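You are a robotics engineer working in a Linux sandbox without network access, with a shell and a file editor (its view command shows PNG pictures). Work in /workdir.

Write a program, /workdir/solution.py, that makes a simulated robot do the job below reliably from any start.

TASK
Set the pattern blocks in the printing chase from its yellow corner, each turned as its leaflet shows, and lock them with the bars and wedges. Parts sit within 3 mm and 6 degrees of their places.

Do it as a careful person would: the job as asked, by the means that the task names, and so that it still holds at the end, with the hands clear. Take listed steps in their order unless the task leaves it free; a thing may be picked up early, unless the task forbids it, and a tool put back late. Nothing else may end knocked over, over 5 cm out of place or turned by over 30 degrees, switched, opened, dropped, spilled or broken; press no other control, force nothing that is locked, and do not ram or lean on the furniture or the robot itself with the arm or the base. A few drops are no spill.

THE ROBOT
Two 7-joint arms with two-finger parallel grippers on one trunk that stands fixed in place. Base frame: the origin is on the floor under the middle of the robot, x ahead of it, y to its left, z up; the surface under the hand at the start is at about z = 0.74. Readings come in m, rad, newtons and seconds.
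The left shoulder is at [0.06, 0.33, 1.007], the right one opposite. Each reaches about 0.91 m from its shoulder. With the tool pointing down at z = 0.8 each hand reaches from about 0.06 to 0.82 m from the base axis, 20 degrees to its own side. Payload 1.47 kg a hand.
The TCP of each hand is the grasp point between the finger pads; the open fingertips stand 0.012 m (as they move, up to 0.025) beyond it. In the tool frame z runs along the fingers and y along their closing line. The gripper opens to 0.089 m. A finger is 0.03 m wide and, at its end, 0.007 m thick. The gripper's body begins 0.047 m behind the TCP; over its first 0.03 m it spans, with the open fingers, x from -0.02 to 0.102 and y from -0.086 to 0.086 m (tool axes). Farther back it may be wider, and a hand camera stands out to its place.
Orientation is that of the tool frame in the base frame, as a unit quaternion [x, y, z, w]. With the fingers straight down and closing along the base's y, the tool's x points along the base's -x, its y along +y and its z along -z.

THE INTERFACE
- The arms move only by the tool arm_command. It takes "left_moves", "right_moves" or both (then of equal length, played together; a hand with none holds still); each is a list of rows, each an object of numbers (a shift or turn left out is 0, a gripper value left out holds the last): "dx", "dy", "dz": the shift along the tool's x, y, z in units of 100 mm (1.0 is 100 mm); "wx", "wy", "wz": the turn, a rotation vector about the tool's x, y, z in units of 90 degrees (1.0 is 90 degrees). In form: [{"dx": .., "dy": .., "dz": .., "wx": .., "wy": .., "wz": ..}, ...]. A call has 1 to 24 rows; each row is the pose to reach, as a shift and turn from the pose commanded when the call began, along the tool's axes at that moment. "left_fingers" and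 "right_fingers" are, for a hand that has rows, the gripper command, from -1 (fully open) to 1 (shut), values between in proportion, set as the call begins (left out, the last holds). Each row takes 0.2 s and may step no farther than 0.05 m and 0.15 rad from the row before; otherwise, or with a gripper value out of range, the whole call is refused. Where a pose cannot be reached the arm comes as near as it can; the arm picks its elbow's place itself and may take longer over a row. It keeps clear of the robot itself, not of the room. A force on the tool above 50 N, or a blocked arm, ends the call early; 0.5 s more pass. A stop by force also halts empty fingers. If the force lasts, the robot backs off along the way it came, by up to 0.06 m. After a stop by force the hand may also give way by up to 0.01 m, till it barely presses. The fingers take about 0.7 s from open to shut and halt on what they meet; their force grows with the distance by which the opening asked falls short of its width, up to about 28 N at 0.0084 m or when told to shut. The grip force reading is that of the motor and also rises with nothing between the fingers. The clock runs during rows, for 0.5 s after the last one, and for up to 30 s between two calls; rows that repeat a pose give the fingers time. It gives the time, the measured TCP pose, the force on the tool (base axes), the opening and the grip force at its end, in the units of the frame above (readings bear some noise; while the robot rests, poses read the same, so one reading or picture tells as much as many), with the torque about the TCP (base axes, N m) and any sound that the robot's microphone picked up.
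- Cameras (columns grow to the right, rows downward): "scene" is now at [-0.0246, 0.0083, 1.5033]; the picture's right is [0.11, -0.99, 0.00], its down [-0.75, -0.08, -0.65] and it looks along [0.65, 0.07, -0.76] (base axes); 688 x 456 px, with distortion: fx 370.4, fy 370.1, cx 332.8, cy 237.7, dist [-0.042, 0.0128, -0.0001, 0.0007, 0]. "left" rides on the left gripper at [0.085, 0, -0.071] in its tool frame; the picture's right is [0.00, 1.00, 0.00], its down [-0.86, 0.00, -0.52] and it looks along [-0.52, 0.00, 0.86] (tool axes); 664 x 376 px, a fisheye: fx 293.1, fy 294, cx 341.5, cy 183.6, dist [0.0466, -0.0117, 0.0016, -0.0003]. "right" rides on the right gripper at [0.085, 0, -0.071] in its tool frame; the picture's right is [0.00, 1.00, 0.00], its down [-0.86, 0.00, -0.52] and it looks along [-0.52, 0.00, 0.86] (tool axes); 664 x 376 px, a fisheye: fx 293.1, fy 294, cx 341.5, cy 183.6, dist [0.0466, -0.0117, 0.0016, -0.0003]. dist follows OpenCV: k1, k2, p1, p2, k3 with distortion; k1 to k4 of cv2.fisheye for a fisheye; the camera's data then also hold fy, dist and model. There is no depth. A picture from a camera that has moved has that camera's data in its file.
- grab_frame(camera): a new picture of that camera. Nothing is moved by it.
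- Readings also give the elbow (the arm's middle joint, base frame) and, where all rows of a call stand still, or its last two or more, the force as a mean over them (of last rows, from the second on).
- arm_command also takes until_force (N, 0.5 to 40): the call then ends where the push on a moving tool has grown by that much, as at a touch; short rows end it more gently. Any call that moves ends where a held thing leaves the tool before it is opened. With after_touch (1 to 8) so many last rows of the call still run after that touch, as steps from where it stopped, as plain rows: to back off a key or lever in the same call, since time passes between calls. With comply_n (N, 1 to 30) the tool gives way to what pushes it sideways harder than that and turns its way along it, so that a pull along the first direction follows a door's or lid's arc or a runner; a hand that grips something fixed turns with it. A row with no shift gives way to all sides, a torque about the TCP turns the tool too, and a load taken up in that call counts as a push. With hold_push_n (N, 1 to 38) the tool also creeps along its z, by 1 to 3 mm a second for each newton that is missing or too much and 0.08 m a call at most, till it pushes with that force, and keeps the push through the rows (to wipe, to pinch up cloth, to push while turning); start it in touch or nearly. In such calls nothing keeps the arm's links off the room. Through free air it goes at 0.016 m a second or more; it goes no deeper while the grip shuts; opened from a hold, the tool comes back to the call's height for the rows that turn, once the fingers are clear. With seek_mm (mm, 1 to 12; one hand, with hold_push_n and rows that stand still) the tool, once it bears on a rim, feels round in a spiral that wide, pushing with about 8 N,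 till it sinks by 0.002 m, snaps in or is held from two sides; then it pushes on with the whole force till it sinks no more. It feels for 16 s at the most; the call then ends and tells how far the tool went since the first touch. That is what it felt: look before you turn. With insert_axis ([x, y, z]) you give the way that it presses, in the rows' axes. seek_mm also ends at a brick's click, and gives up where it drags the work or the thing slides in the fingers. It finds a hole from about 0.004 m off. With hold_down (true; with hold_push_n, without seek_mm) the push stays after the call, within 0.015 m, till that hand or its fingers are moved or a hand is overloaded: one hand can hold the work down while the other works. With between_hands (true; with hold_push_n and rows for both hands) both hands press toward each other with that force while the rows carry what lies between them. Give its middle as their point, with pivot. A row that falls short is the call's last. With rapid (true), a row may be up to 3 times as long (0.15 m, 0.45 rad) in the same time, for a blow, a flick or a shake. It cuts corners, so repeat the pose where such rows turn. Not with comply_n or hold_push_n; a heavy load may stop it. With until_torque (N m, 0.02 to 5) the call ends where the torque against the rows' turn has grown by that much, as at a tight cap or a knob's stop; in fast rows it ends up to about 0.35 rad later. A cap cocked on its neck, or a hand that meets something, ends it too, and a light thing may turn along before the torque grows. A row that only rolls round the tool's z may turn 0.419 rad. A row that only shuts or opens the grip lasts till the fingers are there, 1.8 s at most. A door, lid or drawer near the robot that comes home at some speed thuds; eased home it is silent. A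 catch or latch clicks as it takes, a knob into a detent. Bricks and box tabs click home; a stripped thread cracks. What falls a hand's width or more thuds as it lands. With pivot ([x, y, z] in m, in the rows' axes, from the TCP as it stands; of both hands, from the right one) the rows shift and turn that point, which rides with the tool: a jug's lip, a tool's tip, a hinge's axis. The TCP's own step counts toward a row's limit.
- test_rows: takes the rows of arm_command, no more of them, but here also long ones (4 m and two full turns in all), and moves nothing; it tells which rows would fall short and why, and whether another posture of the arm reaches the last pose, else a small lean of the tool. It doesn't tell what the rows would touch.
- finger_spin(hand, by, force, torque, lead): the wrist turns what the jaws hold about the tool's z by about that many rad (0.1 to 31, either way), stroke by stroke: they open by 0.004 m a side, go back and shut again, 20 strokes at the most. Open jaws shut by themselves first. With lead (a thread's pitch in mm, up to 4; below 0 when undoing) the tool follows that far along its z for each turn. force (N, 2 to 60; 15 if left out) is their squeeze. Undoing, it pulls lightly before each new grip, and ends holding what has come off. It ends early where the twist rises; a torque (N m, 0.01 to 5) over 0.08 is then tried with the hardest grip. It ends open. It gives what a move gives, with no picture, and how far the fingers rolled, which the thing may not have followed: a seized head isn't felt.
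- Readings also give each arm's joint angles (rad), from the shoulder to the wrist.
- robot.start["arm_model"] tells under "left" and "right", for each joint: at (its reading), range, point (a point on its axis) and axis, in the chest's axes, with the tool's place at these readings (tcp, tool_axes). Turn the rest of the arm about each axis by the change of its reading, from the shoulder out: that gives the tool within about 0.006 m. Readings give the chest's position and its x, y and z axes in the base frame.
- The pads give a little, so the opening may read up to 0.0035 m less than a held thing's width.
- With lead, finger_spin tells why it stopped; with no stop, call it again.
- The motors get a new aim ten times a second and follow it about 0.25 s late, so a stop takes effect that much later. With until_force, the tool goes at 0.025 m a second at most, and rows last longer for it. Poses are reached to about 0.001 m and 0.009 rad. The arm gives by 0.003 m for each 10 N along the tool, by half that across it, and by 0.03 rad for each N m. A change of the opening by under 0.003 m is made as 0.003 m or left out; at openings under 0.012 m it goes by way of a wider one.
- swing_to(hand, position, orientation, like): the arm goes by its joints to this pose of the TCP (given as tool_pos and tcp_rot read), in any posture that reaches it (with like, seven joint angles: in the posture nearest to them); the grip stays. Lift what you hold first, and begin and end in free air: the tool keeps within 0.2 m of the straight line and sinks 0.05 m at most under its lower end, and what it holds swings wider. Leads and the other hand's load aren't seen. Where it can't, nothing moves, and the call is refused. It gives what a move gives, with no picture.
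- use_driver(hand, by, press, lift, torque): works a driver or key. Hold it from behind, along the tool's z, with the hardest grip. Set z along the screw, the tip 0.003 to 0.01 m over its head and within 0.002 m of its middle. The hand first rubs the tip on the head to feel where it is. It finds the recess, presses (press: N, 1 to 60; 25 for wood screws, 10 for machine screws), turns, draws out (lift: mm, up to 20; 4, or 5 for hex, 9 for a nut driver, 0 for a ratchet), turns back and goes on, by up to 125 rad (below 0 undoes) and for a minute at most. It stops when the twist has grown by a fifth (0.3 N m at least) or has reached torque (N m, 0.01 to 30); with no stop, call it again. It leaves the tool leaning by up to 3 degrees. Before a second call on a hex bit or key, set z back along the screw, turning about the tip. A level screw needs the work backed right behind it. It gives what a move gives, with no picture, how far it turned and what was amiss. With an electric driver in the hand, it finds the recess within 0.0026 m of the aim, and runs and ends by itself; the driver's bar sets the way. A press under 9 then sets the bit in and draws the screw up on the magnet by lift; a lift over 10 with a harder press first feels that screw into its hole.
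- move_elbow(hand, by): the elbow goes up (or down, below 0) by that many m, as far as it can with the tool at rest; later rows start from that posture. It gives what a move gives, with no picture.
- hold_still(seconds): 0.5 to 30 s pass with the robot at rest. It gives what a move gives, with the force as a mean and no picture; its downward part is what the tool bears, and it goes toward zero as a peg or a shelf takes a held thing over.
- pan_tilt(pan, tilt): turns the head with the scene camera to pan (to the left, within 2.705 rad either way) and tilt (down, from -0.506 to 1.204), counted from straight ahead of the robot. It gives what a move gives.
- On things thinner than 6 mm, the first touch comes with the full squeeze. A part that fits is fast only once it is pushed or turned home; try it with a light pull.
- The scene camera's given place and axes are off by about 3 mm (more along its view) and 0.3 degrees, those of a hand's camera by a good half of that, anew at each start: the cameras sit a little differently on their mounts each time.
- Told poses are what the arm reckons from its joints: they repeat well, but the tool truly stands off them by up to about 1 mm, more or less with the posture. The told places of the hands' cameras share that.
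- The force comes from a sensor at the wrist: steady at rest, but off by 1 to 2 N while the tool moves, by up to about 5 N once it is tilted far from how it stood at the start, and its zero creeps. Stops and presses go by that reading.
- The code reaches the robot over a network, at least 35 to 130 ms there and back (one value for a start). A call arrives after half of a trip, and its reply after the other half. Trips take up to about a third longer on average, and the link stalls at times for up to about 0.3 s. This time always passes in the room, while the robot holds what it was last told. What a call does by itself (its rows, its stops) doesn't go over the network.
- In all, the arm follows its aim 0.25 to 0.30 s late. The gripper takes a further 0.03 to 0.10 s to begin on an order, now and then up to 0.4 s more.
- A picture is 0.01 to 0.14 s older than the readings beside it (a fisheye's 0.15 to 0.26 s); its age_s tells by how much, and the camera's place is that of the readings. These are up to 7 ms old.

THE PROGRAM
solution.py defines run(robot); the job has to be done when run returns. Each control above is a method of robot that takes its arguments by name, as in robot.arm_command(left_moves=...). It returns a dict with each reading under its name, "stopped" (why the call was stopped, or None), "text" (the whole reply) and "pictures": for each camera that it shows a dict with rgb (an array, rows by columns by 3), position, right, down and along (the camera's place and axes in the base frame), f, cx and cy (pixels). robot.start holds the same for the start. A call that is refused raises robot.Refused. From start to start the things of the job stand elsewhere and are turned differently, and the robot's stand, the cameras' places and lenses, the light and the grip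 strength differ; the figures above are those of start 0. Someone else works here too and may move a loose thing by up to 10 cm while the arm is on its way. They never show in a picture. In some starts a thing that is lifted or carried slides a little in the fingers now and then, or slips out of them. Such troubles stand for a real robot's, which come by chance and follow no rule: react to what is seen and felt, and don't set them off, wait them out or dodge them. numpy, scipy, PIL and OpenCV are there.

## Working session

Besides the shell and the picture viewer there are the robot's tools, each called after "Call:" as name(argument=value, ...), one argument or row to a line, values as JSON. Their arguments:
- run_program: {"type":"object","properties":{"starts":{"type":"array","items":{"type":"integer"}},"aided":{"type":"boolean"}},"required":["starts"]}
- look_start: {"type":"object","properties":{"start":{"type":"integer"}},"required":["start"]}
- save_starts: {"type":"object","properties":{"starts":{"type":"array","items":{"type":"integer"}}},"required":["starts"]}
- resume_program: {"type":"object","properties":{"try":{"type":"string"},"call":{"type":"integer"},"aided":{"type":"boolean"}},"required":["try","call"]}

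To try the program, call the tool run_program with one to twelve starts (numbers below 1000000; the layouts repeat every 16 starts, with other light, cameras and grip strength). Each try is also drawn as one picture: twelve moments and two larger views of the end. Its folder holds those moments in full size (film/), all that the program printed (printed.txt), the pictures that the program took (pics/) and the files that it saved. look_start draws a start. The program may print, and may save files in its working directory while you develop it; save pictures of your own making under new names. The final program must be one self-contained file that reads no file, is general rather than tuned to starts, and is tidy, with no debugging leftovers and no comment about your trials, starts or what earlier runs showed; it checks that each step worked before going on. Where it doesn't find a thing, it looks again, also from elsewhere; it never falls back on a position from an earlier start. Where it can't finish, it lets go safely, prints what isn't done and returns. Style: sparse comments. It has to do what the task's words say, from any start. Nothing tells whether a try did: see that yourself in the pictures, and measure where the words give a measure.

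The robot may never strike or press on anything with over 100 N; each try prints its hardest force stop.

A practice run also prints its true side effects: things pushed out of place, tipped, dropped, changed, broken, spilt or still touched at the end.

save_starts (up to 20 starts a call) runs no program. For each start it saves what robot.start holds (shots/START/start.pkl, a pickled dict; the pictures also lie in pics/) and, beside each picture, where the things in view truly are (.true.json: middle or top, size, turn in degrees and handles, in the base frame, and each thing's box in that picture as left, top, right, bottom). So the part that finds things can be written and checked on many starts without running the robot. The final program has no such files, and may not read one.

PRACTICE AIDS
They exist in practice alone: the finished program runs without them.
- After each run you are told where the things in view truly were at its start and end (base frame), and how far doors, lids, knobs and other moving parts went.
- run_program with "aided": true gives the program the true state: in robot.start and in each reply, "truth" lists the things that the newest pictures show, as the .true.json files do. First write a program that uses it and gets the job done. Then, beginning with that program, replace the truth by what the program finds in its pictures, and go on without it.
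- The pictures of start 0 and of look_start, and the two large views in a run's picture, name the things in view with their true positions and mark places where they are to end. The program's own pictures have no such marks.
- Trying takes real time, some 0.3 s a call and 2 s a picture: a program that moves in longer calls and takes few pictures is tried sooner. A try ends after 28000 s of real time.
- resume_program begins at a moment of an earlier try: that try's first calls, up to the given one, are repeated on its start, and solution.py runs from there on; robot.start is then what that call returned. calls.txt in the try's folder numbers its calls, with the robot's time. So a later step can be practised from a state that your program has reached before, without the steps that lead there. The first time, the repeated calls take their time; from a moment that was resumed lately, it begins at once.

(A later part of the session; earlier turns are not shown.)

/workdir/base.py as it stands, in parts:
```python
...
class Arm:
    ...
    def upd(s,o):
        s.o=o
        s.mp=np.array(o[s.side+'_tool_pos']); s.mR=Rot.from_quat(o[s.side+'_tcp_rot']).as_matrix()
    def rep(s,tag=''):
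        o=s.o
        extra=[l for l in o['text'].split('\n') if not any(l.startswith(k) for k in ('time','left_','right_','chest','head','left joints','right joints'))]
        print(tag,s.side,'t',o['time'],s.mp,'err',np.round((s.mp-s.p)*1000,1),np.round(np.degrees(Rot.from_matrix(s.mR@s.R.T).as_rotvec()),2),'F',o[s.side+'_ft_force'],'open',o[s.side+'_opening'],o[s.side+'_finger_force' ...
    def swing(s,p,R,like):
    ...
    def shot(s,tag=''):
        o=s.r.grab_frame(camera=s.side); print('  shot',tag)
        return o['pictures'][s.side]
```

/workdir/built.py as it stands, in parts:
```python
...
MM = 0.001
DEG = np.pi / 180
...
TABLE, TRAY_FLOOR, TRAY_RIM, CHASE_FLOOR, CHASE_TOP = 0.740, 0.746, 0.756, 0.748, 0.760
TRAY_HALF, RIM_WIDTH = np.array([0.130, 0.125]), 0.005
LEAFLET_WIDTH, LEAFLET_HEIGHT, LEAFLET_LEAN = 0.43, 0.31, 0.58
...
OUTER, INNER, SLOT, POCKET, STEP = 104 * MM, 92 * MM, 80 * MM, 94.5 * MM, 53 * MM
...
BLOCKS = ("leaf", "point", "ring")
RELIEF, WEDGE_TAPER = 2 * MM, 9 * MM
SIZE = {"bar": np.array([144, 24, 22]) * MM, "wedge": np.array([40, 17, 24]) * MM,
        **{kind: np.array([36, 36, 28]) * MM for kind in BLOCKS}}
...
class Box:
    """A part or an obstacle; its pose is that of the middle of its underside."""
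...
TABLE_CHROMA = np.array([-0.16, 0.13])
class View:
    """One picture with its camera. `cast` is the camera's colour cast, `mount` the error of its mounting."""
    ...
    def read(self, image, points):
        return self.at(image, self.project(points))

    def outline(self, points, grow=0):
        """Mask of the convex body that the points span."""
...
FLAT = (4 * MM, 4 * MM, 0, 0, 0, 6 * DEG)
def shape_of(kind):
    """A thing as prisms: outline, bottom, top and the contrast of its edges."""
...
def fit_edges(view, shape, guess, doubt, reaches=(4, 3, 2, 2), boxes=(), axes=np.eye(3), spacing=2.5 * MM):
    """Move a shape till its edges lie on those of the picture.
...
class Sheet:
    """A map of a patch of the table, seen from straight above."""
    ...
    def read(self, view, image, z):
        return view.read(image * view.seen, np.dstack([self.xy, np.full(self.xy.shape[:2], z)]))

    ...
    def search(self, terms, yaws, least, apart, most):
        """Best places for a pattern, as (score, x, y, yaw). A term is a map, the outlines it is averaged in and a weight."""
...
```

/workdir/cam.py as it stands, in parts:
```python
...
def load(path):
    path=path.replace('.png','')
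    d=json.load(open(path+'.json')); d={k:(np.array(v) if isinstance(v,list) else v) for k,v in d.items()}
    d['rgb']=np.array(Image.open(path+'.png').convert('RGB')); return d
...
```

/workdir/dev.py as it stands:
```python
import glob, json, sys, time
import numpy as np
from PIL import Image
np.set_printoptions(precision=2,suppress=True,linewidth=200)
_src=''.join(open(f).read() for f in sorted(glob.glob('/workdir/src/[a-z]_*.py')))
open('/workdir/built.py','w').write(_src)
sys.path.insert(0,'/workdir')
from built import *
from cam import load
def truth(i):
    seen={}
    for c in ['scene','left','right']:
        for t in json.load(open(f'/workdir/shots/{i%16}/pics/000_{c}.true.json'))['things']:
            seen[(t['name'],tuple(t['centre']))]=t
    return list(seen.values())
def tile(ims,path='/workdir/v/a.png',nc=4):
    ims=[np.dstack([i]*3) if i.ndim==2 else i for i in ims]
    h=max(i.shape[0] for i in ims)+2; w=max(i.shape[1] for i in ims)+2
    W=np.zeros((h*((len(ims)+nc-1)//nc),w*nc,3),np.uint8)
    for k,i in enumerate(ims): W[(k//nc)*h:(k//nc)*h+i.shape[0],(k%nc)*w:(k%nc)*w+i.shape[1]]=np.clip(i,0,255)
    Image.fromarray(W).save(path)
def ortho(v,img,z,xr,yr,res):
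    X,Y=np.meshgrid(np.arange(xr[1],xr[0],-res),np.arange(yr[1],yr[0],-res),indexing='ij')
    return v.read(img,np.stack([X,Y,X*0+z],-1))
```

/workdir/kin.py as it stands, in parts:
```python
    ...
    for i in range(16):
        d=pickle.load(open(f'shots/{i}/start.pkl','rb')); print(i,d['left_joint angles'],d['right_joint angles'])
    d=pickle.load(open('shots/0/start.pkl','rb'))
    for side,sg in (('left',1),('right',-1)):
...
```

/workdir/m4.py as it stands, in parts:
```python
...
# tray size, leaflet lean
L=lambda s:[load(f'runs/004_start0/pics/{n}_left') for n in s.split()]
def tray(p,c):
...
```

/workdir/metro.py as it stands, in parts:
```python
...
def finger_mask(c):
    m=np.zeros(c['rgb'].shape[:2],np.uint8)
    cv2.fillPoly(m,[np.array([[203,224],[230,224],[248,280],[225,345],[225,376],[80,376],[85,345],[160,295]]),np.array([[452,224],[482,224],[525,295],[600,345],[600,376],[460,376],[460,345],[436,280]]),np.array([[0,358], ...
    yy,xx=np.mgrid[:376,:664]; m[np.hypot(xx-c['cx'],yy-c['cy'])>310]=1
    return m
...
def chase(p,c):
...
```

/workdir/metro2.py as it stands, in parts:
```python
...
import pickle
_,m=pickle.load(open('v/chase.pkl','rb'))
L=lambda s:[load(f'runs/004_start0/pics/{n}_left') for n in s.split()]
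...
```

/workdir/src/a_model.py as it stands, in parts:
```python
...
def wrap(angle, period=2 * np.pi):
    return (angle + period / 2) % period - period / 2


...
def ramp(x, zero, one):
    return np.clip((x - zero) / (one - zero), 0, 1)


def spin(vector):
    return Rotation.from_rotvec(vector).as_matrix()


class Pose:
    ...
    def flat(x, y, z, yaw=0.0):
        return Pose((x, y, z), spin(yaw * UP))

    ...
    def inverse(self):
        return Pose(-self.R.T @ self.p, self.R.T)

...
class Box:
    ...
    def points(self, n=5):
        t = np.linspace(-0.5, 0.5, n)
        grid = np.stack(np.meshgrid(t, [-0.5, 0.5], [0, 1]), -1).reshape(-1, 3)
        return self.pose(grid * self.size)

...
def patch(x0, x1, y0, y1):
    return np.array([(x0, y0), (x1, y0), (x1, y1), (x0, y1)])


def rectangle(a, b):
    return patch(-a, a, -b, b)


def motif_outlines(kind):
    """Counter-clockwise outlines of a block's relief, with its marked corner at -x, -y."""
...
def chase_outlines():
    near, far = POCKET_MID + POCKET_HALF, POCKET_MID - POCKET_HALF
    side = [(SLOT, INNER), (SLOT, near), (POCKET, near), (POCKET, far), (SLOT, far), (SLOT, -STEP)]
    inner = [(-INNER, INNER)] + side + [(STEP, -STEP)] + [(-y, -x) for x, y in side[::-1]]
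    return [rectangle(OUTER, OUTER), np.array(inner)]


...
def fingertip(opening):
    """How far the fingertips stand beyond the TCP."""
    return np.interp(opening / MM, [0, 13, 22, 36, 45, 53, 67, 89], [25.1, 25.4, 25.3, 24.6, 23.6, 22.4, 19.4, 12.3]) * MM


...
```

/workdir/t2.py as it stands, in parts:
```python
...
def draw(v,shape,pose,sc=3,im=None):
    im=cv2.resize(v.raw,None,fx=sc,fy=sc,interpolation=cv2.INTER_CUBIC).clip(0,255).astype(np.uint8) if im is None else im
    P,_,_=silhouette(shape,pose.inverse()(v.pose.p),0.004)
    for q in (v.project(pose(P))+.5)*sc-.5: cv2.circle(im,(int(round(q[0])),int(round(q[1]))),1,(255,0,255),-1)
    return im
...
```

View /workdir/v/a.png

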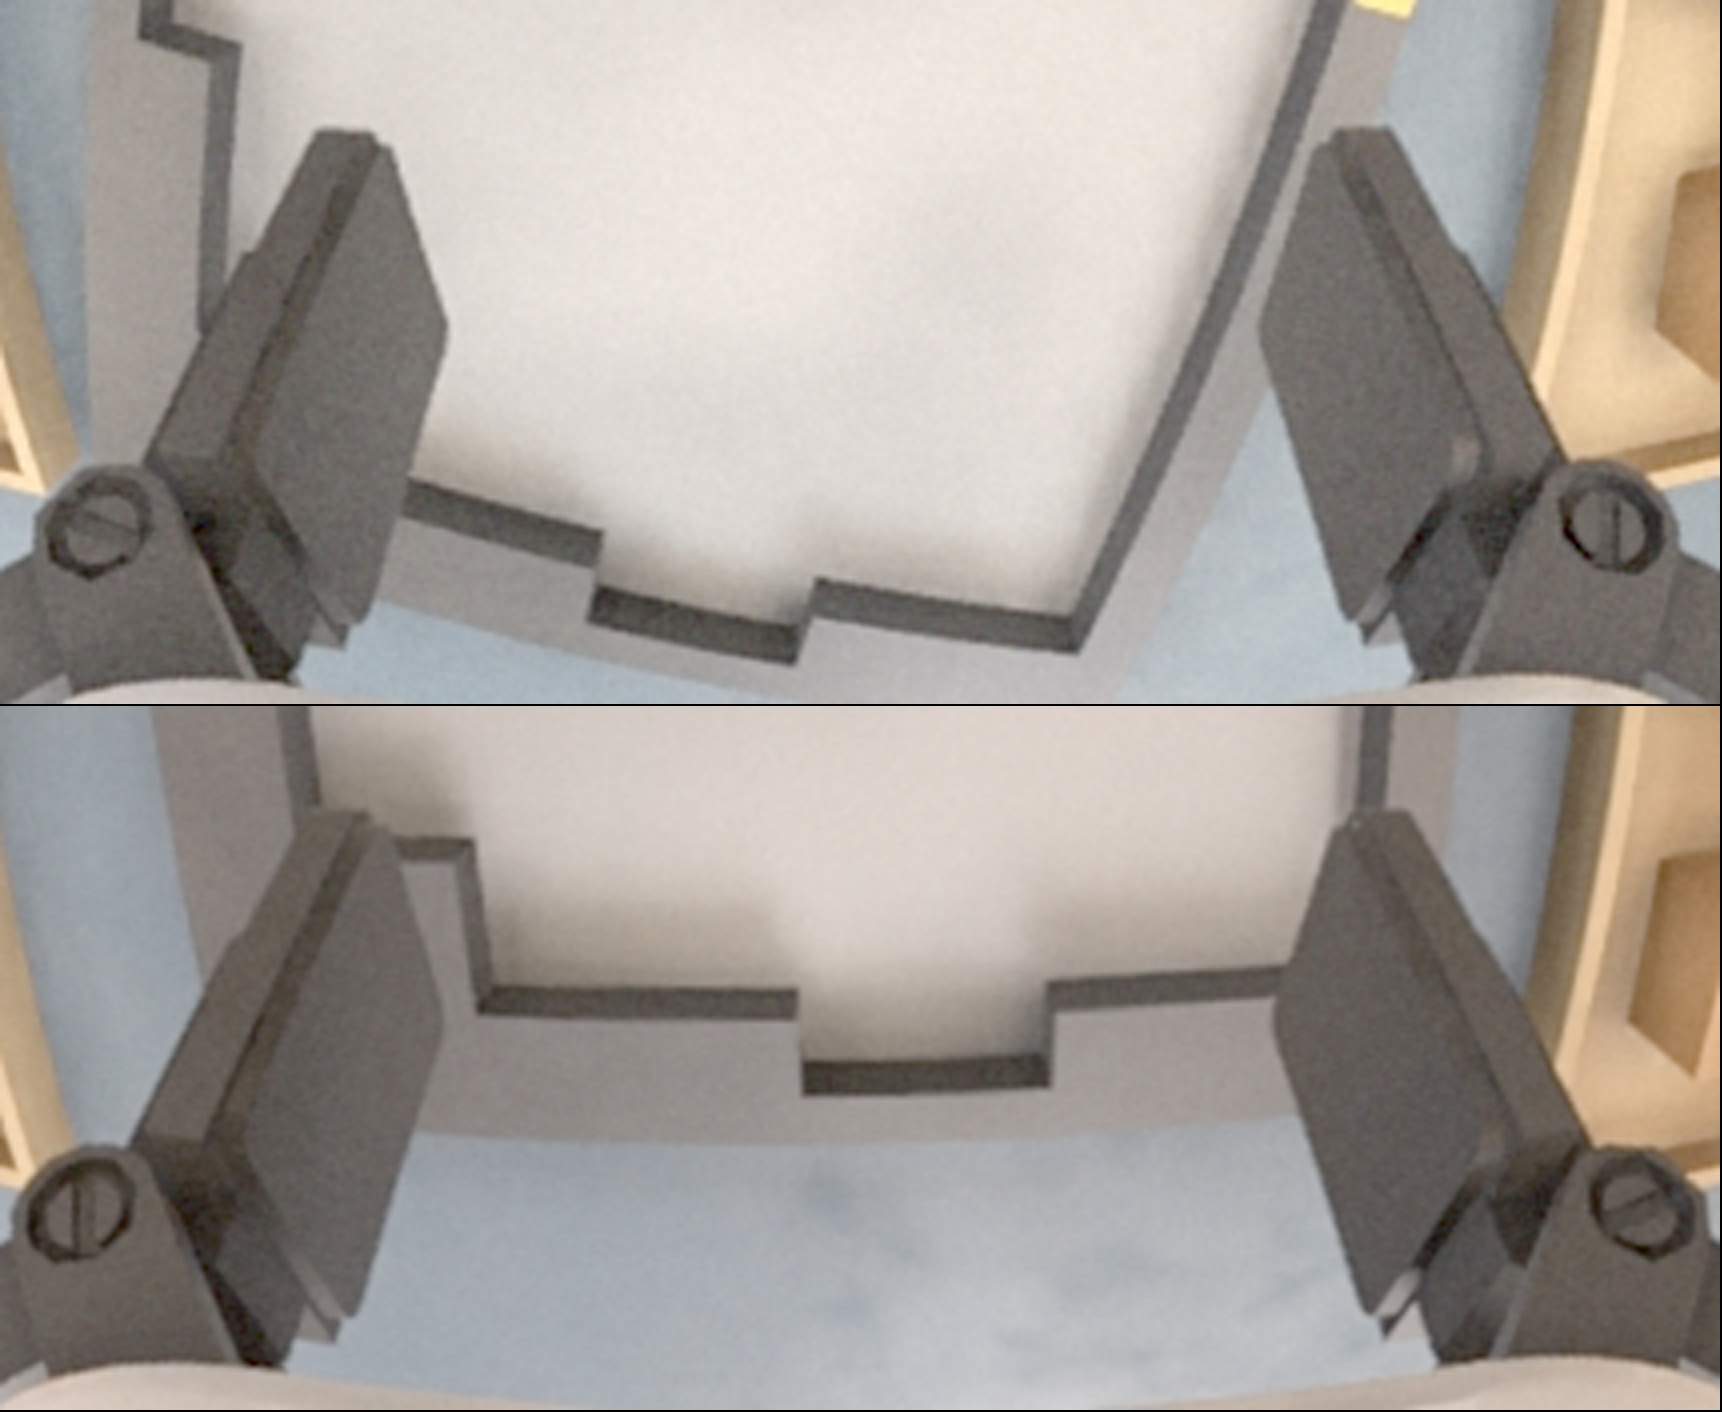

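```bash
cd /workdir && head -c 1500 runs/004_start0/printed.txt; cat > t3.py <<'EOF'
from dev import *
from t2 import draw
import pickle
_,m=pickle.load(open('v/chase.pkl','rb'))
M=Pose(m[:3],spin(m[3:]))
d=pickle.load(open('shots/0/start.pkl','rb'))
s='left'
T=Pose(d[s+'_tool_pos'],Rotation.from_quat(d[s+'_tcp_rot']).as_matrix()); C=T.inverse()*View(d['pictures'][s]).pose
for i in range(6):
  d=pickle.load(open(f'shots/{i}/start.pkl','rb'))
  for s in ('left','right'):
    T=Pose(d[s+'_tool_pos'],Rotation.from_quat(d[s+'_tcp_rot']).as_matrix()); c=T.inverse()*View(d['pictures'][s]).pose
    print(i,s,c.p*1000,np.degrees(Rotation.from_matrix(C.R.T@c.R).as_rotvec()),d[s+'_opening'])
F=Pose(R=spin([-np.pi/2,0,0]))  # x, -z, y
ims=[]
for n in ['010','012','024','026']:
    v=View(load(f'runs/004_start0/pics/{n}_left'),mount=M)
    tool=View(load(f'runs/004_start0/pics/{n}_left')).pose*C.inverse()
    w=0.0444; tip=fingertip(0.0888)
    out=patch(-.015,.015,-tip,0.035-tip)
    shape=[(out,s*(w+.007),s*w,'dark') for s in (1,-1)]
    g=tool*F
    pose,sup,vis=fit_edges(v,shape,g,(.002,.002,.002,0,0,0),(4,3,2,2),axes=tool.R,spacing=0.0015)
    print((tool.R.T@(pose.p-g.p))*1000,sup,vis)
    ims.append(draw(v,shape,g,4)[800:1500,520:2240])
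tile(ims[1:2],nc=1)
EOF
python3 t3.py
```

```text
swing right t 3.4 [ 0.4801 -0.3504  0.9994] err [ 0.1 -0.4 -0.6] [ 0.    0.11 -0.11] F [-0.3, -0.1, 0.1] open 0.0888 0.0 q [-0.016, -0.182, -0.03, 2.142, -0.007, 1.185, -0.042] None []
swing left t 6.9 [0.4803 0.3497 0.9998] err [ 0.3 -0.3 -0.2] [-0.23  0.23  0.23] F [0.0, 0.1, 0.3] open 0.0888 0.1 q [-0.012, -0.18, -0.033, 2.138, -0.003, 1.187, -0.042] None []
 left t 9.6 [0.5996 0.0198 0.9495] err [-0.4 -0.2 -0.5] [ 0.   -0.09  0.  ] F [-0.2, 1.1, 0.3] open 0.0888 0.1 q [0.353, 0.297, 0.248, 1.855, -0.515, 0.674, 0.93] None []
  shot 
 left t 10.8 [0.5997 0.02   0.8697] err [-0.3  0.  -0.3] [ 0.   -0.09  0.  ] F [-0.2, 1.1, 0.2] open 0.0888 0.1 q [0.394, 0.417, 0.178, 1.916, -0.653, 0.508, 1.072] None []
  shot 
 left t 12.3 [0.5996 0.0198 0.8704] err [-0.4 -0.2  0.4] [ 0.01  0.11 -0.11] F [0.0, 0.5, 0.0] open 0.0888 0.0 q [0.264, 0.569, 0.34, 1.597, -0.288, 0.937, 0.709] None []
  shot 
 left t 15.3 [0.5796 0.0199 0.8699] err [-0.4 -0.1 -0.1] [-0.18  0.03  0.13] F [-0.4, -0.3, -0.2] open 0.0888 0.1 q [0.635, 0.679, -0.009, 1.351, -0.257, 1.281, 2.224] None []
  shot 
 left t 18.4 [0.6    0.0201 0.8704] err [0.  0.1 0.4] [ 0.24 -0.06 -0.08] F [-0.2, 0.6, 0.4] open 0.0888 0.0 q [0.319, 0.466, 0.271, 1.799, -0.45, 0.681, 0.869] None []
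  shot 
 left t 21.4 [0.5795 0.0204 0.8703] err [-0.5  0.4  0.3] [ 0.11 -0.19  0.07] F [0.2, 0.1, 0.4] open 0.0888 0.1 q [-0.251, 0.62, 0.841, 1.787, -0.278, 0.768, -0.859] None []
  shot 
 left t 24.4 [0.6002 0.0201 0.8705] err [0.2 0.1 0.5] [0 left [ 85.34   0.27 -70.43] [ 0. -0. -0.] 0.0888
0 right [ 84.9   0.  -71.6] [-0.   -0.   -0.02] 0.0888
1 left [ 85.16  -0.9  -70.37] [ 0.08 -0.05 -0.05] 0.0888
1 right [ 84.94   0.4  -71.43] [-0.02 -0.12 -0.04] 0.0888
2 left [ 85.7   0.2 -70.6] [ 0.15  0.16 -0.12] 0.0889
2 right [ 84.66  -0.23 -71.87] [ 0.18  0.11 -0.08] 0.0889
3 left [ 85.4   0.6 -70.7] [0.01 0.12 0.09] 0.0888
3 right [ 84.76  -0.2  -71.37] [0.06 0.17 0.05] 0.0888
4 left [ 84.6   0.  -70.7] [ 0.02  0.11 -0.09] 0.0888
4 right [ 85.4  -0.1 -71.6] [ 0.03  0.13 -0.05] 0.0888
5 left [ 85.66   0.16 -70.37] [ 0.04  0.18 -0.03] 0.0888
5 right [ 84.66   0.19 -71.57] [ 0.09  0.22 -0.07] 0.0888
[ 0.7   0.52 -0.07] 0.48255813953488375 1.0
[0.69 0.54 0.02] 0.5581395348837209 1.0
[0.7  0.55 0.04] 0.5581395348837209 1.0
[0.7  0.51 0.04] 0.5465116279069767 1.0
```

View /workdir/v/a.png

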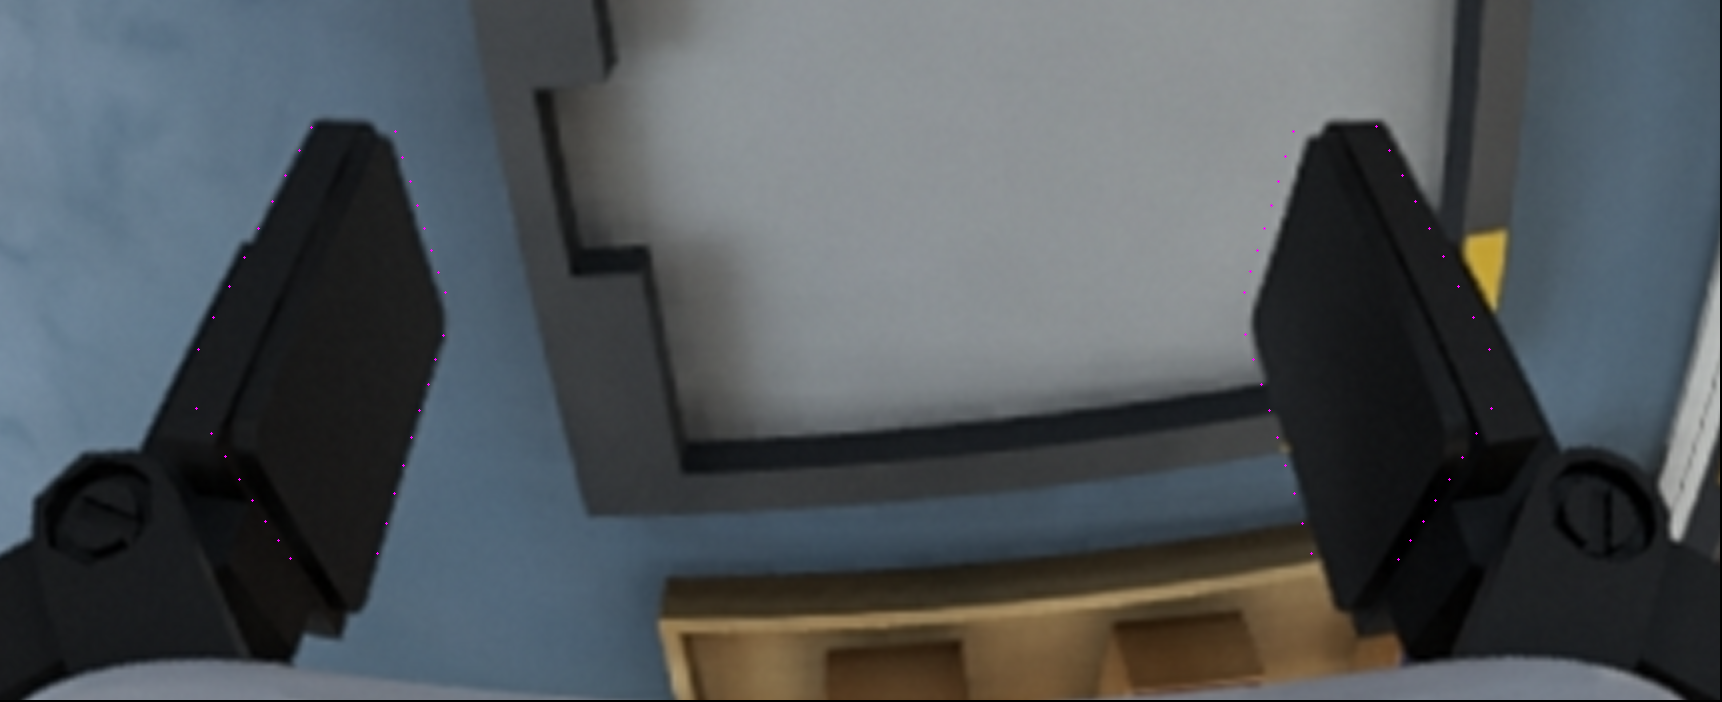

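```bash
cd /workdir && cat ex2.py | head -40; python3 - <<'EOF'
from dev import *
import re
L=open('runs/004_start0/printed.txt').read().split('\n')
fs=sorted(glob.glob('runs/004_start0/pics/*_left.png'))[1:]
k=0
for i,l in enumerate(L):
    if l.strip().startswith('shot'):
        m=re.search(r't [\d.]+ \[([^\]]*)\] err \[([^\]]*)\] \[([^\]]*)\]',L[i-1]); p,e,w=[np.array(g.split(),float) for g in m.groups()]
        v=View(load(fs[k])); k+=1
        Rc=np.array([[0,1,0],[-0.8556,0,-0.5176],[-0.5176,0,0.8556]]).T
        R=v.pose.R@Rc.T
        tp=v.pose.p-R@[0.085,0,-0.071]
        print(fs[k-1][-12:],'cam-derived minus told',(tp-p)*1000,'cam-derived minus commanded',(tp-p)*1000+e,'told err',e)
EOF
```

```text
def run(robot):
    L=Arm(robot,'left'); Rr=Arm(robot,'right')
    Rr.swing([0.48,-0.35,1.0],tool_rot(),[0,0.1,0,1.8,0,1.3,0])
    L.swing([0.48,0.35,1.0],tool_rot(),[0,0.1,0,1.8,0,1.3,0])
    # chase
    for p,yaw,t in [([0.60,0.02,0.95],0,0.45),([0.60,0.02,0.87],0,0.45),([0.60,0.02,0.87],0,0.1),([0.58,0.02,0.87],1.5,0.3),([0.60,0.02,0.87],0,0.3),([0.58,0.02,0.87],-1.5,0.3),([0.60,0.02,0.87],0,0.3),([0.53,0.02,0.80],0,0.45),([0.63,0.09,0.80],0,0.45),([0.55,0.07,0.80],0,0.45),([0.55,0.1,0.92],0,0.3)]:
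        L.move(p,tool_rot(yaw,t),hold=1); L.shot()
    # wedge at about (0.715,0.435)
    for p,yaw,t in [([0.68,0.40,0.92],0,0.45),([0.70,0.435,0.80],0,0.45),([0.66,0.435,0.80],0,0.8),([0.64,0.435,0.81],0,1.1),([0.64,0.48,0.85],0,0.3),([0.715,0.50,0.80],-1.5,0.3),([0.715,0.51,0.80],-1.5,0.6),([0.64,0.48,0.85],0,0.3),([0.64,0.38,0.85],0,0.45),([0.58,0.33,0.81],0,0.45),([0.58,0.21,0.81],0,0.45),([0.65,0.21,0.81],0,0.45),([0.58,0.21,0.86],0,0.2)]:
        L.move(p,tool_rot(yaw,t),hold=1); L.shot()
    # finger length by touch
    L.move([0.42,0.2,0.86],tool_rot())
    for f in (-1,-0.5,-0.2,0.0,0.2,0.5,0.7,1.0):
        L.move([0.42,0.2,0.78],fingers=f,hold=4); L.shot()
        L.move([0.42,0.2,0.735],step=0.002,until_force=3)
        L.move([0.42,0.2,0.78])
    L.move([0.42,0.1,0.90],tool_rot(np.pi/2*0,0),fingers=-0.1)
    Rr.move([0.45,-0.1,0.95],tool_rot(np.pi/2,0.9)); Rr.move([0.42,-0.02,0.95],tool_rot(np.pi/2,1.9)); Rr.shot()
    L.move([0.42,0.1,0.90],tool_rot(np.pi/2,0),fingers=-0.1); Rr.shot()
    L.move([0.42,0.1,0.90],fingers=1,hold=4); Rr.shot()
    L.move([0.42,0.1,0.90],fingers=-1,hold=4); Rr.shot()
005_left.png cam-derived minus told [-0.33  0.26 -0.4 ] cam-derived minus commanded [-0.73  0.06 -0.9 ] told err [-0.4 -0.2 -0.5]
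007_left.png cam-derived minus told [-0.01  0.37 -0.51] cam-derived minus commanded [-0.31  0.37 -0.81] told err [-0.3  0.  -0.3]
010_left.png cam-derived minus told [-0.32  0.39 -0.81] cam-derived minus commanded [-0.72  0.19 -0.41] told err [-0.4 -0.2  0.4]
012_left.png cam-derived minus told [-0.52  0.64 -0.59] cam-derived minus commanded [-0.92  0.54 -0.69] told err [-0.4 -0.1 -0.1]
015_left.png cam-derived minus told [-0.6   0.3  -0.56] cam-derived minus commanded [-0.6   0.4  -0.16] told err [0.  0.1 0.4]
017_left.png cam-derived minus told [-0.16 -0.28 -0.52] cam-derived minus commanded [-0.66  0.12 -0.22] told err [-0.5  0.4  0.3]
020_left.png cam-derived minus told [-0.32  0.37 -0.75] cam-derived minus commanded [-0.12  0.47 -0.25] told err [0.2 0.1 0.5]
022_left.png cam-derived minus told [-0.21  0.15 -0.67] cam-derived minus commanded [-0.61  0.25 -0.97] told err [-0.4  0.1 -0.3]
024_left.png cam-derived minus told [-0.18  0.   -0.4 ] cam-derived minus commanded [-0.28  0.6  -0.2 ] told err [-0.1  0.6  0.2]
026_left.png cam-derived minus told [-0.36  0.31 -0.35] cam-derived minus commanded [-0.86  1.21 -0.45] told err [-0.5  0.9 -0.1]
029_left.png cam-derived minus told [-0.21  0.31 -0.78] cam-derived minus commanded [-0.61  0.11  0.12] told err [-0.4 -0.2  0.9]
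031_left.png cam-derived minus told [-0.19  0.17 -0.52] cam-derived minus commanded [-0.49  0.57 -0.32] told err [-0.3  0.4  0.2]
033_left.png cam-derived minus told [-0.53  0.09 -0.6 ] cam-derived minus commanded [-0.43  0.29 -0.8 ] told err [ 0.1  0.2 -0.2]
036_left.png cam-derived minus told [-0.11  0.04 -0.64] cam-derived minus commanded [-0.61  0.14 -0.14] told err [-0.5  0.1  0.5]
038_left.png cam-derived minus told [-0.09  0.41  0.01] cam-derived minus commanded [-0.29  0.21  0.11] told err [-0.2 -0.2  0.1]
040_left.png cam-derived minus told [-0.17  0.44 -0.57] cam-derived minus commanded [-0.07  0.74 -0.57] told err [0.1 0.3 0. ]
043_left.png cam-derived minus told [-0.36  0.18 -0.25] cam-derived minus commanded [-0.36 -0.02 -0.85] told err [ 0.  -0.2 -0.6]
045_left.png cam-derived minus told [-0.12  0.15 -0.06] cam-derived minus commanded [-0.42 -0.55 -0.46] told err [-0.3 -0.7 -0.4]
047_left.png cam-derived minus told [-0.2   0.09 -0.62] cam-derived minus commanded [-0.6   0.59 -0.52] told err [-0.4  0.5  0.1]
050_left.png cam-derived minus told [-0.31  0.74 -0.67] cam-derived minus commanded [-1.01  0.44 -0.77] told err [-0.7 -0.3 -0.1]
052_left.png cam-derived minus told [-0.04  0.4  -0.51] cam-derived minus commanded [-0.34  0.5  -0.51] told err [-0.3  0.1  0. ]
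054_left.png cam-derived minus told [-0.12  0.42 -0.32] cam-derived minus commanded [-0.12  0.92 -0.02] told err [0.  0.5 0.3]
056_left.png cam-derived minus told [-0.15  0.3  -0.36] cam-derived minus commanded [-0.05  0.4  -0.66] told err [ 0.1  0.1 -0.3]
059_left.png cam-derived minus told [-0.66  0.38 -0.61] cam-derived minus commanded [-0.66 -0.42 -0.41] told err [ 0.  -0.8  0.2]
062_left.png cam-derived minus told [-0.38  0.44 -0.43] cam-derived minus commanded [-0.48  0.54 -0.83] told err [-0.1  0.1 -0.4]
067_left.png cam-derived minus told [-0.3   0.43 -0.72] cam-derived minus commanded [-0.3   0.83 -1.02] told err [ 0.   0.4 -0.3]
072_left.png cam-derived minus told [-0.18  0.16 -0.87] cam-derived minus commanded [-1.08  0.26 -0.87] told err [-0.9  0.1  0. ]
077_left.png cam-derived minus told [-0.39  0.37 -0.74] cam-derived minus commanded [-0.89  0.17 -0.84] told err [-0.5 -0.2 -0.1]
082_left.png cam-derived minus told [-0.39  0.29 -0.75] cam-derived minus commanded [-0.39  0.19 -0.95] told err [ 0.  -0.1 -0.2]
087_left.png cam-derived minus told [-0.15  0.5  -0.78] cam-derived minus commanded [-0.45  0.2  -0.98] told err [-0.3 -0.3 -0.2]
092_left.png cam-derived minus told [-0.51  0.62 -0.24] cam-derived minus commanded [-0.61  0.02 -0.14] told err [-0.1 -0.6  0.1]
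097_left.png cam-derived minus told [-0.31  0.3  -0.84] cam-derived minus commanded [ 0.09  0.7  -1.14] told err [ 0.4  0.4 -0.3]Traceback (most recent call last):
  File "<stdin>", line 9, in <module>
IndexError: list index out of range
```

```bash
cd /workdir && cat > src/d_find.py <<'EOF'


def colour_cast(picture):
    """The camera's colour cast, from the commonest colour on the table."""
    view, sheet = View(picture), Sheet((0.3, -0.45), (0.7, 0.45), 5 * MM)
    seen = sheet.read(view, view.seen, TABLE) > 0.99
    chroma = np.stack([sheet.read(view, channel, TABLE)[seen] for channel in (view.red, view.blue)], 1)
    centre = TABLE_CHROMA
    for radius in (0.3, 0.2, 0.1, 0.1):
        centre = np.median(chroma[np.linalg.norm(chroma - centre, axis=1) < radius], 0)
    return centre - TABLE_CHROMA


def mounting(view, tool, opening):
    """The error of a hand camera's mounting, from where the open finger pads show in its picture."""
    tip = fingertip(opening)
    pads = [(patch(-14.3 * MM, 15 * MM, -tip, 35 * MM - tip), side * (opening / 2 + 7 * MM), side * opening / 2, "dark")
            for side in (1, -1)]
    expected = tool * Pose(R=spin([-90 * DEG, 0, 0]))
    pose, support, _ = fit_edges(view, pads, expected, (2 * MM,) * 3 + (0,) * 3, (8, 5, 3, 2, 2), spacing=1.5 * MM)
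    return Pose(view.pose.R.T @ (expected.p - pose.p)) if support > 0.3 else None


def brightness(view, sheet):
    """Log brightness of the picture over that of the table."""
    table = sheet.read(view, view.colour("table"), TABLE) > 0.5
    return view.light - (np.median(sheet.read(view, view.light, TABLE)[table]) if table.any() else view.light.mean())


def find_leaflet(view, sheet):
    """The leaflet as a thin box, or None."""
    half = LEAFLET_WIDTH / 2
    white = sheet.read(view, ramp(brightness(view, sheet), 0.1, 0.35) * ramp(np.abs(view.red - view.blue), 0.25, 0.15), TABLE)
    table = sheet.read(view, view.colour("table"), TABLE)
    terms = [(white, [patch(0, 0.016, -half, half)], 1), (white, [patch(-0.016, 0, -half, half)], -1),
             (table, [patch(0, 0.1, -half, half)], -1),
             (table, [patch(0, 0.04, half + 0.01, half + 0.04), patch(0, 0.04, -half - 0.04, -half - 0.01)], 0.3)]
    for _, x, y, yaw in sheet.search(terms, np.arange(-30, 31, 3) * DEG, 0.6, 1, 1):
        guess = Pose.flat(x, y, TABLE, yaw) * Pose(R=spin([0, LEAFLET_LEAN - 90 * DEG, 0]))
        paper = [(patch(0, LEAFLET_HEIGHT, -half, half), 0, 0, "light")]
        pose = fit_edges(view, paper, guess, FLAT, spacing=10 * MM)[0]
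        return Box("leaflet", pose * Pose((LEAFLET_HEIGHT / 2, 0, -0.02)), (LEAFLET_HEIGHT, LEAFLET_WIDTH, 0.02))


def find_trays(view, sheet):
    wood = sheet.read(view, view.colour("wood"), TRAY_FLOOR)
    inside, around = rectangle(*TRAY_HALF), rectangle(*(TRAY_HALF + 0.015))
    trays = []
    for _, x, y, yaw in sheet.search([(wood, [inside], 1), (wood, [around, inside], -1)], np.arange(-45, 45, 3) * DEG, 0.4, 0.24, 2):
        fits = [fit_edges(view, shape_of("tray"), Pose.flat(x, y, TABLE, yaw + turn), FLAT, spacing=8 * MM) for turn in (0, 90 * DEG)]
        trays.append(fits[0][0])
    return trays


def find_chase(view, sheet):
    """The pose of the chase, or None."""
    grey = ramp(np.hypot(view.red, view.blue), 0.2, 0.12) * ramp(brightness(view, sheet), -0.1, -0.4)
    frame, yellow = sheet.read(view, grey, CHASE_TOP), sheet.read(view, view.colour("yellow"), CHASE_TOP)
    mark = [patch(-OUTER, -INNER, OUTER - 0.05, INNER), patch(-OUTER, 0.05 - OUTER, INNER, OUTER)]
    terms = [(frame, chase_outlines(), 1), (frame, chase_outlines()[1:], -0.5), (yellow, mark, 0.5)]
    for _, x, y, yaw in sheet.search(terms, np.arange(0, 360, 4) * DEG, 0.5, 1, 1):
        pose, support, _ = fit_edges(view, shape_of("chase"), Pose.flat(x, y, TABLE, yaw), FLAT, (6, 4, 3, 2, 2), spacing=5 * MM)
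        return pose if support > 0.4 else None


def find_parts(view, sheet, kinds, floor_under):
    """The upright parts on a sheet, each with how surely it is seen (0 to 1)."""
    found = []
    for kind in kinds:
        length, width, height = SIZE[kind]
        z, colour, top = TRAY_FLOOR - 2 * MM + height, view.colour(kind), rectangle(length / 2, width / 2)
        layer = sheet.read(view, colour, z)
        if kind in BLOCKS:
            inside, around, yaws = motif_outlines(kind), motif_outlines(kind) + [top], np.arange(0, 360, 9)
        else:
            layer = np.minimum(layer, sheet.read(view, colour, z - height + (WEDGE_TAPER if kind == "wedge" else 3 * MM)))
            inside, around = [top], [top, rectangle(length / 2 + 6 * MM, width / 2 + 6 * MM)]
            yaws = np.arange(0, 180, 3 if kind == "bar" else 9)
        if layer.max() < 0.5:
            continue
        for score, x, y, yaw in sheet.search([(layer, inside, 1), (layer, around, -1)], yaws * DEG, 0.35, 0.85 * width, 12):
            floor = floor_under(np.array([x, y, z]))
            middle = view.pose.p + (np.array([x, y, z]) - view.pose.p) * (floor + height - view.pose.p[2]) / (z - view.pose.p[2])
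            pose, support, visible = fit_edges(view, shape_of(kind), Pose.flat(*middle[:2], floor, yaw), FLAT, (5, 3, 2, 2))
            found.append((Box(kind, pose), score, support, visible))
    return found
EOF
cat > t4.py <<'EOF'
from dev import *
from t2 import draw
CAM={'left':Pose((0.0853,0.0003,-0.07045),np.array([[0,1,0],[-0.8556,0,-0.5176],[-0.5176,0,0.8556]]).T),'right':Pose((0.0849,0.0,-0.0716),np.array([[0,1,0],[-0.8556,0,-0.5176],[-0.5176,0,0.8556]]).T)}
import metro
def views(i):
    out={}
    for s in ('left','right'):
        ps=[load(f) for f in sorted(glob.glob(f'runs/006_start{i}/pics/*_{s}.png'))]
        cast=colour_cast(ps[0])
        ms=[mounting(View(p,cast),View(p).pose*CAM[s].inverse(),0.0888) for p in ps]
        if __name__=='__main__': print(i,s,cast,colour_cast(ps[1]),[None if m is None else (m.p*1000).round(1).tolist() for m in ms])
        m=Pose(np.median([m.p for m in ms if m is not None],0))
        out[s]=[View(p,cast,m) for p in ps[1:]]
        for v in out[s]: v.seen[metro.finger_mask(v.picture)>0]=0
    return out
def layout(i):
    p=load(f'runs/006_start{i}/pics/004_scene'); v=View(p,colour_cast(p)); sh=Sheet((0.3,-0.6),(1.1,0.6),0.004)
    lf=find_leaflet(v,sh); v.seen[v.outline(lf.points(2))]=0
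    return lf,find_trays(v,sh),find_chase(v,sh)
if __name__=='__main__':
  for i in range(1,9):
    t0=time.time(); lf,tr,ch=layout(i); t1=time.time()-t0
    T=truth(i); tc=[t for t in T if 'chase' in t['name']][0]
    print(i,'t',round(t1,1),'chase',(ch.p[:2]-tc['centre'][:2])*1000,wrap(ch.yaw-tc['yaw']*DEG)/DEG,'trays',[(t.p[:2].round(3).tolist(),round(t.yaw/DEG,1)) for t in tr])
    V=views(i)
    for s in V:
        for v in V[s][1:3]:
            pose,sup,vis=fit_edges(v,shape_of('chase'),ch,(.004,.004,.002,0,0,.05),(12,8,5,3,2,2),spacing=0.004)
            print('    ',s,(pose.p-[*tc['centre'][:2],TABLE])*1000,round(wrap(pose.yaw-tc['yaw']*DEG)/DEG,2),round(sup,2),round(vis,2))
EOF
python3 t4.py
```

```text
1 t 1.2 chase [-2.23 -6.73] -0.0777452487197675 trays [([0.649, 0.328], np.float64(0.0)), ([0.654, -0.221], np.float64(0.6))]
1 left [ 0.06 -0.06] [ 0.06 -0.07] [[-1.1, 0.4, -0.1], [-1.0, 0.4, -0.2], [-1.0, 0.8, -0.0], [-1.0, 0.7, 0.0], [-0.8, 0.5, -0.1], [-1.0, 0.7, -0.0]]
1 right [ 0.04 -0.05] [ 0.05 -0.06] [[-1.1, -0.5, 1.8], [-1.0, -0.6, 1.7], [-1.4, 0.6, -0.4], [-1.2, 0.9, -0.2], [-1.1, -0.6, 1.7], [-1.0, -0.6, 1.7]]
     left [-0.39  0.16 -0.19] -0.37 0.87 0.89
     left [-0.91  0.54 -0.3 ] -0.23 0.79 0.73
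     right [ 1.85 -0.29 -0.68] -0.44 0.87 0.89
     right [ 0.54 -0.45 -1.94] -0.37 0.85 0.73
2 t 1.3 chase [ 7.09 -0.17] -0.020517800593837954 trays [([0.665, -0.217], np.float64(0.1)), ([0.66, 0.337], np.float64(-0.3))]
2 left [ 0.1  -0.08] [ 0.12 -0.09] [[0.8, 0.9, -0.3], [0.8, 2.9, -2.0], [0.7, 1.6, 0.1], [0.8, 1.6, 0.1], [0.7, 1.4, 0.1], [0.8, 2.9, -2.0]]
2 right [ 0.08 -0.07] [ 0.11 -0.09] [[0.4, -0.8, 0.2], [-1.2, 2.3, 3.3], [-1.4, 2.2, 3.0], [-0.9, 2.0, 3.4], [-1.2, 1.3, 5.0], [-1.4, 1.2, 4.9]]
     left [-0.88  0.66 -1.19] -0.54 0.9 0.96
     left [-1.27  0.07 -1.52] -0.59 0.99 0.73
     right [0.96 0.09 1.15] -0.46 0.88 0.95
     right [ 0.52 -0.51  0.45] -0.55 0.95 0.67
3 t 1.3 chase [7.58 3.41] 0.3939236107324425 trays [([0.716, -0.264], np.float64(0.2)), ([0.712, 0.291], np.float64(0.7))]
3 left [-0.  0.] [ 0.   -0.01] [[-0.2, 0.5, -0.2], [-0.2, 0.5, -0.2], [-0.2, 0.5, -0.2], [-0.2, 0.6, -0.1], [-0.1, 0.5, -0.1], [-0.2, 0.5, -0.2]]
3 right [-0.   -0.01] [-0.01 -0.  ] [[-0.4, -1.3, 2.0], [-0.3, -1.2, 2.1], [-0.4, 0.0, -0.0], [-0.5, 0.0, -0.1], [-0.3, -1.8, 1.7], [-0.4, -1.3, 2.0]]
     left [-1.85  2.08  0.5 ] 0.02 0.81 0.98
     left [-1.91  0.88  0.04] 0.02 0.96 0.62
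     right [ 2.43 -0.04 -0.63] 0.03 0.74 0.99
     right [ 1.21 -0.66 -1.75] -0.01 0.96 0.62
4 t 1.3 chase [ 0.53 10.77] 0.30940302924628094 trays [([0.645, -0.324], np.float64(-2.6)), ([0.656, 0.244], np.float64(0.4))]
4 left [ 0.06 -0.1 ] [ 0.07 -0.11] [[0.3, -0.7, -2.2], [0.3, -0.7, -2.3], [0.3, -0.7, -2.2], [0.3, -0.7, -2.2], [0.3, -0.5, -2.2], [0.3, -0.6, -2.2]]
4 right [ 0.03 -0.07] [ 0.05 -0.09] [[-0.3, -0.9, -0.4], [0.4, 0.5, -1.3], [-0.3, -1.0, -0.4], [-0.3, -1.1, -0.4], [-0.4, -1.5, -0.8], [-0.3, -0.9, -0.3]]
     left [ 4.28 12.64 -1.91] 0.35 0.61 0.85
     left [ 3.74 12.49 -2.07] 0.41 0.51 0.8
     right [ 4.02 10.14 -0.78] 0.18 0.58 0.85
     right [ 2.68 10.08 -1.53] 0.2 0.51 0.81
5 t 1.3 chase [15.06 -0.73] -0.1485154330964075 trays [([0.668, -0.218], np.float64(-0.1)), ([0.665, 0.339], np.float64(1.3))]
5 left [-0.03  0.04] [ 0.16 -0.1 ] [[1.4, -0.2, 3.6], [1.6, 0.3, 2.1], [1.6, 0.3, 2.2], [1.6, 0.3, 2.1], [1.6, 0.3, 2.1], [1.6, 0.3, 2.1]]
5 right [-0.01  0.01] [ 0.03 -0.01] [[1.2, 0.5, 4.5], [1.3, 1.6, 2.6], [1.3, 1.6, 2.7], [1.3, 1.4, 2.6], [1.2, 1.6, 2.7], [1.4, 1.4, 2.7]]
     left [13.19  1.25  0.86] 0.31 0.56 0.9
     left [14.49  1.16  0.71] 0.51 0.55 0.86
     right [14.75  0.4   0.29] 0.19 0.59 0.91
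     right [15.17  0.62 -0.69] 0.23 0.64 0.86
6 t 1.3 chase [ 2.47 -3.67] -0.4372568236490229 trays [([0.705, -0.271], np.float64(-0.7)), ([0.707, 0.283], np.float64(-0.3))]
6 left [-0.03 -0.05] [-0.02 -0.06] [[-0.3, 2.4, -1.2], [-0.4, 2.5, -1.1], [-0.4, 2.5, -1.1], [-0.4, 2.5, -1.1], [-0.4, 2.6, -1.1], [-0.4, 2.5, -1.1]]
6 right [ 0.1  -0.13] [ 0.11 -0.13] [[-0.8, -0.8, 2.6], [-0.9, 0.4, 0.5], [-0.9, 0.3, 0.5], [-0.8, 0.4, 0.6], [-0.8, -0.3, 0.3], [-0.9, 0.3, 0.5]]
     left [ 1.42  0.78 -1.18] -0.04 0.87 0.97
     left [ 0.93  0.54 -1.36] -0.01 0.94 0.69
     right [ 0.09 -1.14  1.11] -0.25 0.85 0.97
     right [-0.11 -1.3   0.64] -0.22 0.92 0.69
7 t 1.3 chase [ 0.24 -1.97] 0.42010776237881975 trays [([0.645, 0.237], np.float64(1.5)), ([0.649, -0.331], np.float64(-1.2))]
7 left [ 0.04 -0.05] [ 0.04 -0.05] [[-0.9, 1.1, 0.6], [-0.9, 1.2, 0.7], [-0.9, 1.1, 0.6], [-0.8, 1.2, 0.7], [-0.8, 1.1, 0.6], [-0.8, 1.2, 0.6]]
7 right [ 0.04 -0.05] [ 0.05 -0.06] [[-0.0, -2.4, 1.6], [-0.1, -3.0, 1.3], [-0.0, -1.3, -0.4], [-0.0, -1.2, -0.4], [-0.1, -3.0, 1.2], [-0.2, -1.9, 0.5]]
     left [-0.33  0.87  0.86] 0.42 0.74 0.87
     left [-1.    0.45  0.77] 0.4 0.83 0.85
     right [ 0.63 -0.65 -0.34] 0.42 0.73 0.87
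     right [ 0.13 -0.23 -0.61] 0.45 0.81 0.85
8 t 1.2 chase [8.02 1.94] -0.3519950719176125 trays [([0.66, -0.216], np.float64(0.3)), ([0.662, 0.34], np.float64(-0.1))]
8 left [ 0.06 -0.03] [ 0.07 -0.04] [[0.7, -0.6, 1.2], [0.8, 0.8, -0.8], [0.7, 1.0, -0.7], [0.8, 0.9, -0.7], [0.8, 0.9, -0.7], [0.8, 0.9, -0.7]]
8 right [0.03 0.01] [ 0.05 -0.01] [[0.5, 1.6, -0.1], [0.8, 0.3, 2.4], [0.8, 0.3, 2.4], [0.8, 0.3, 2.4], [0.4, -0.2, 2.8], [0.5, -0.6, 3.5]]
     left [-0.56  1.88  1.04] -0.39 0.86 0.94
     left [-1.47  1.05  0.24] -0.36 0.84 0.87
     right [-0.92  2.4   1.75] -0.03 0.85 0.94
     right [-0.65 -0.12 -0.59] -0.19 0.82 0.87
```

```bash
cd /workdir && cat > t5.py <<'EOF'
from t4 import *
ims=[]
for i in (4,5):
    lf,tr,ch=layout(i); V=views(i); v=V['left'][1]
    pose,sup,vis=fit_edges(v,shape_of('chase'),ch,(.004,.004,.002,0,0,.05),(12,8,5,3,2,2),spacing=0.004)
    ims.append(draw(v,shape_of('chase'),pose,2)[100:720,300:1100])
tile(ims,nc=2)
EOF
python3 t5.py
```

```text
(no output)
```

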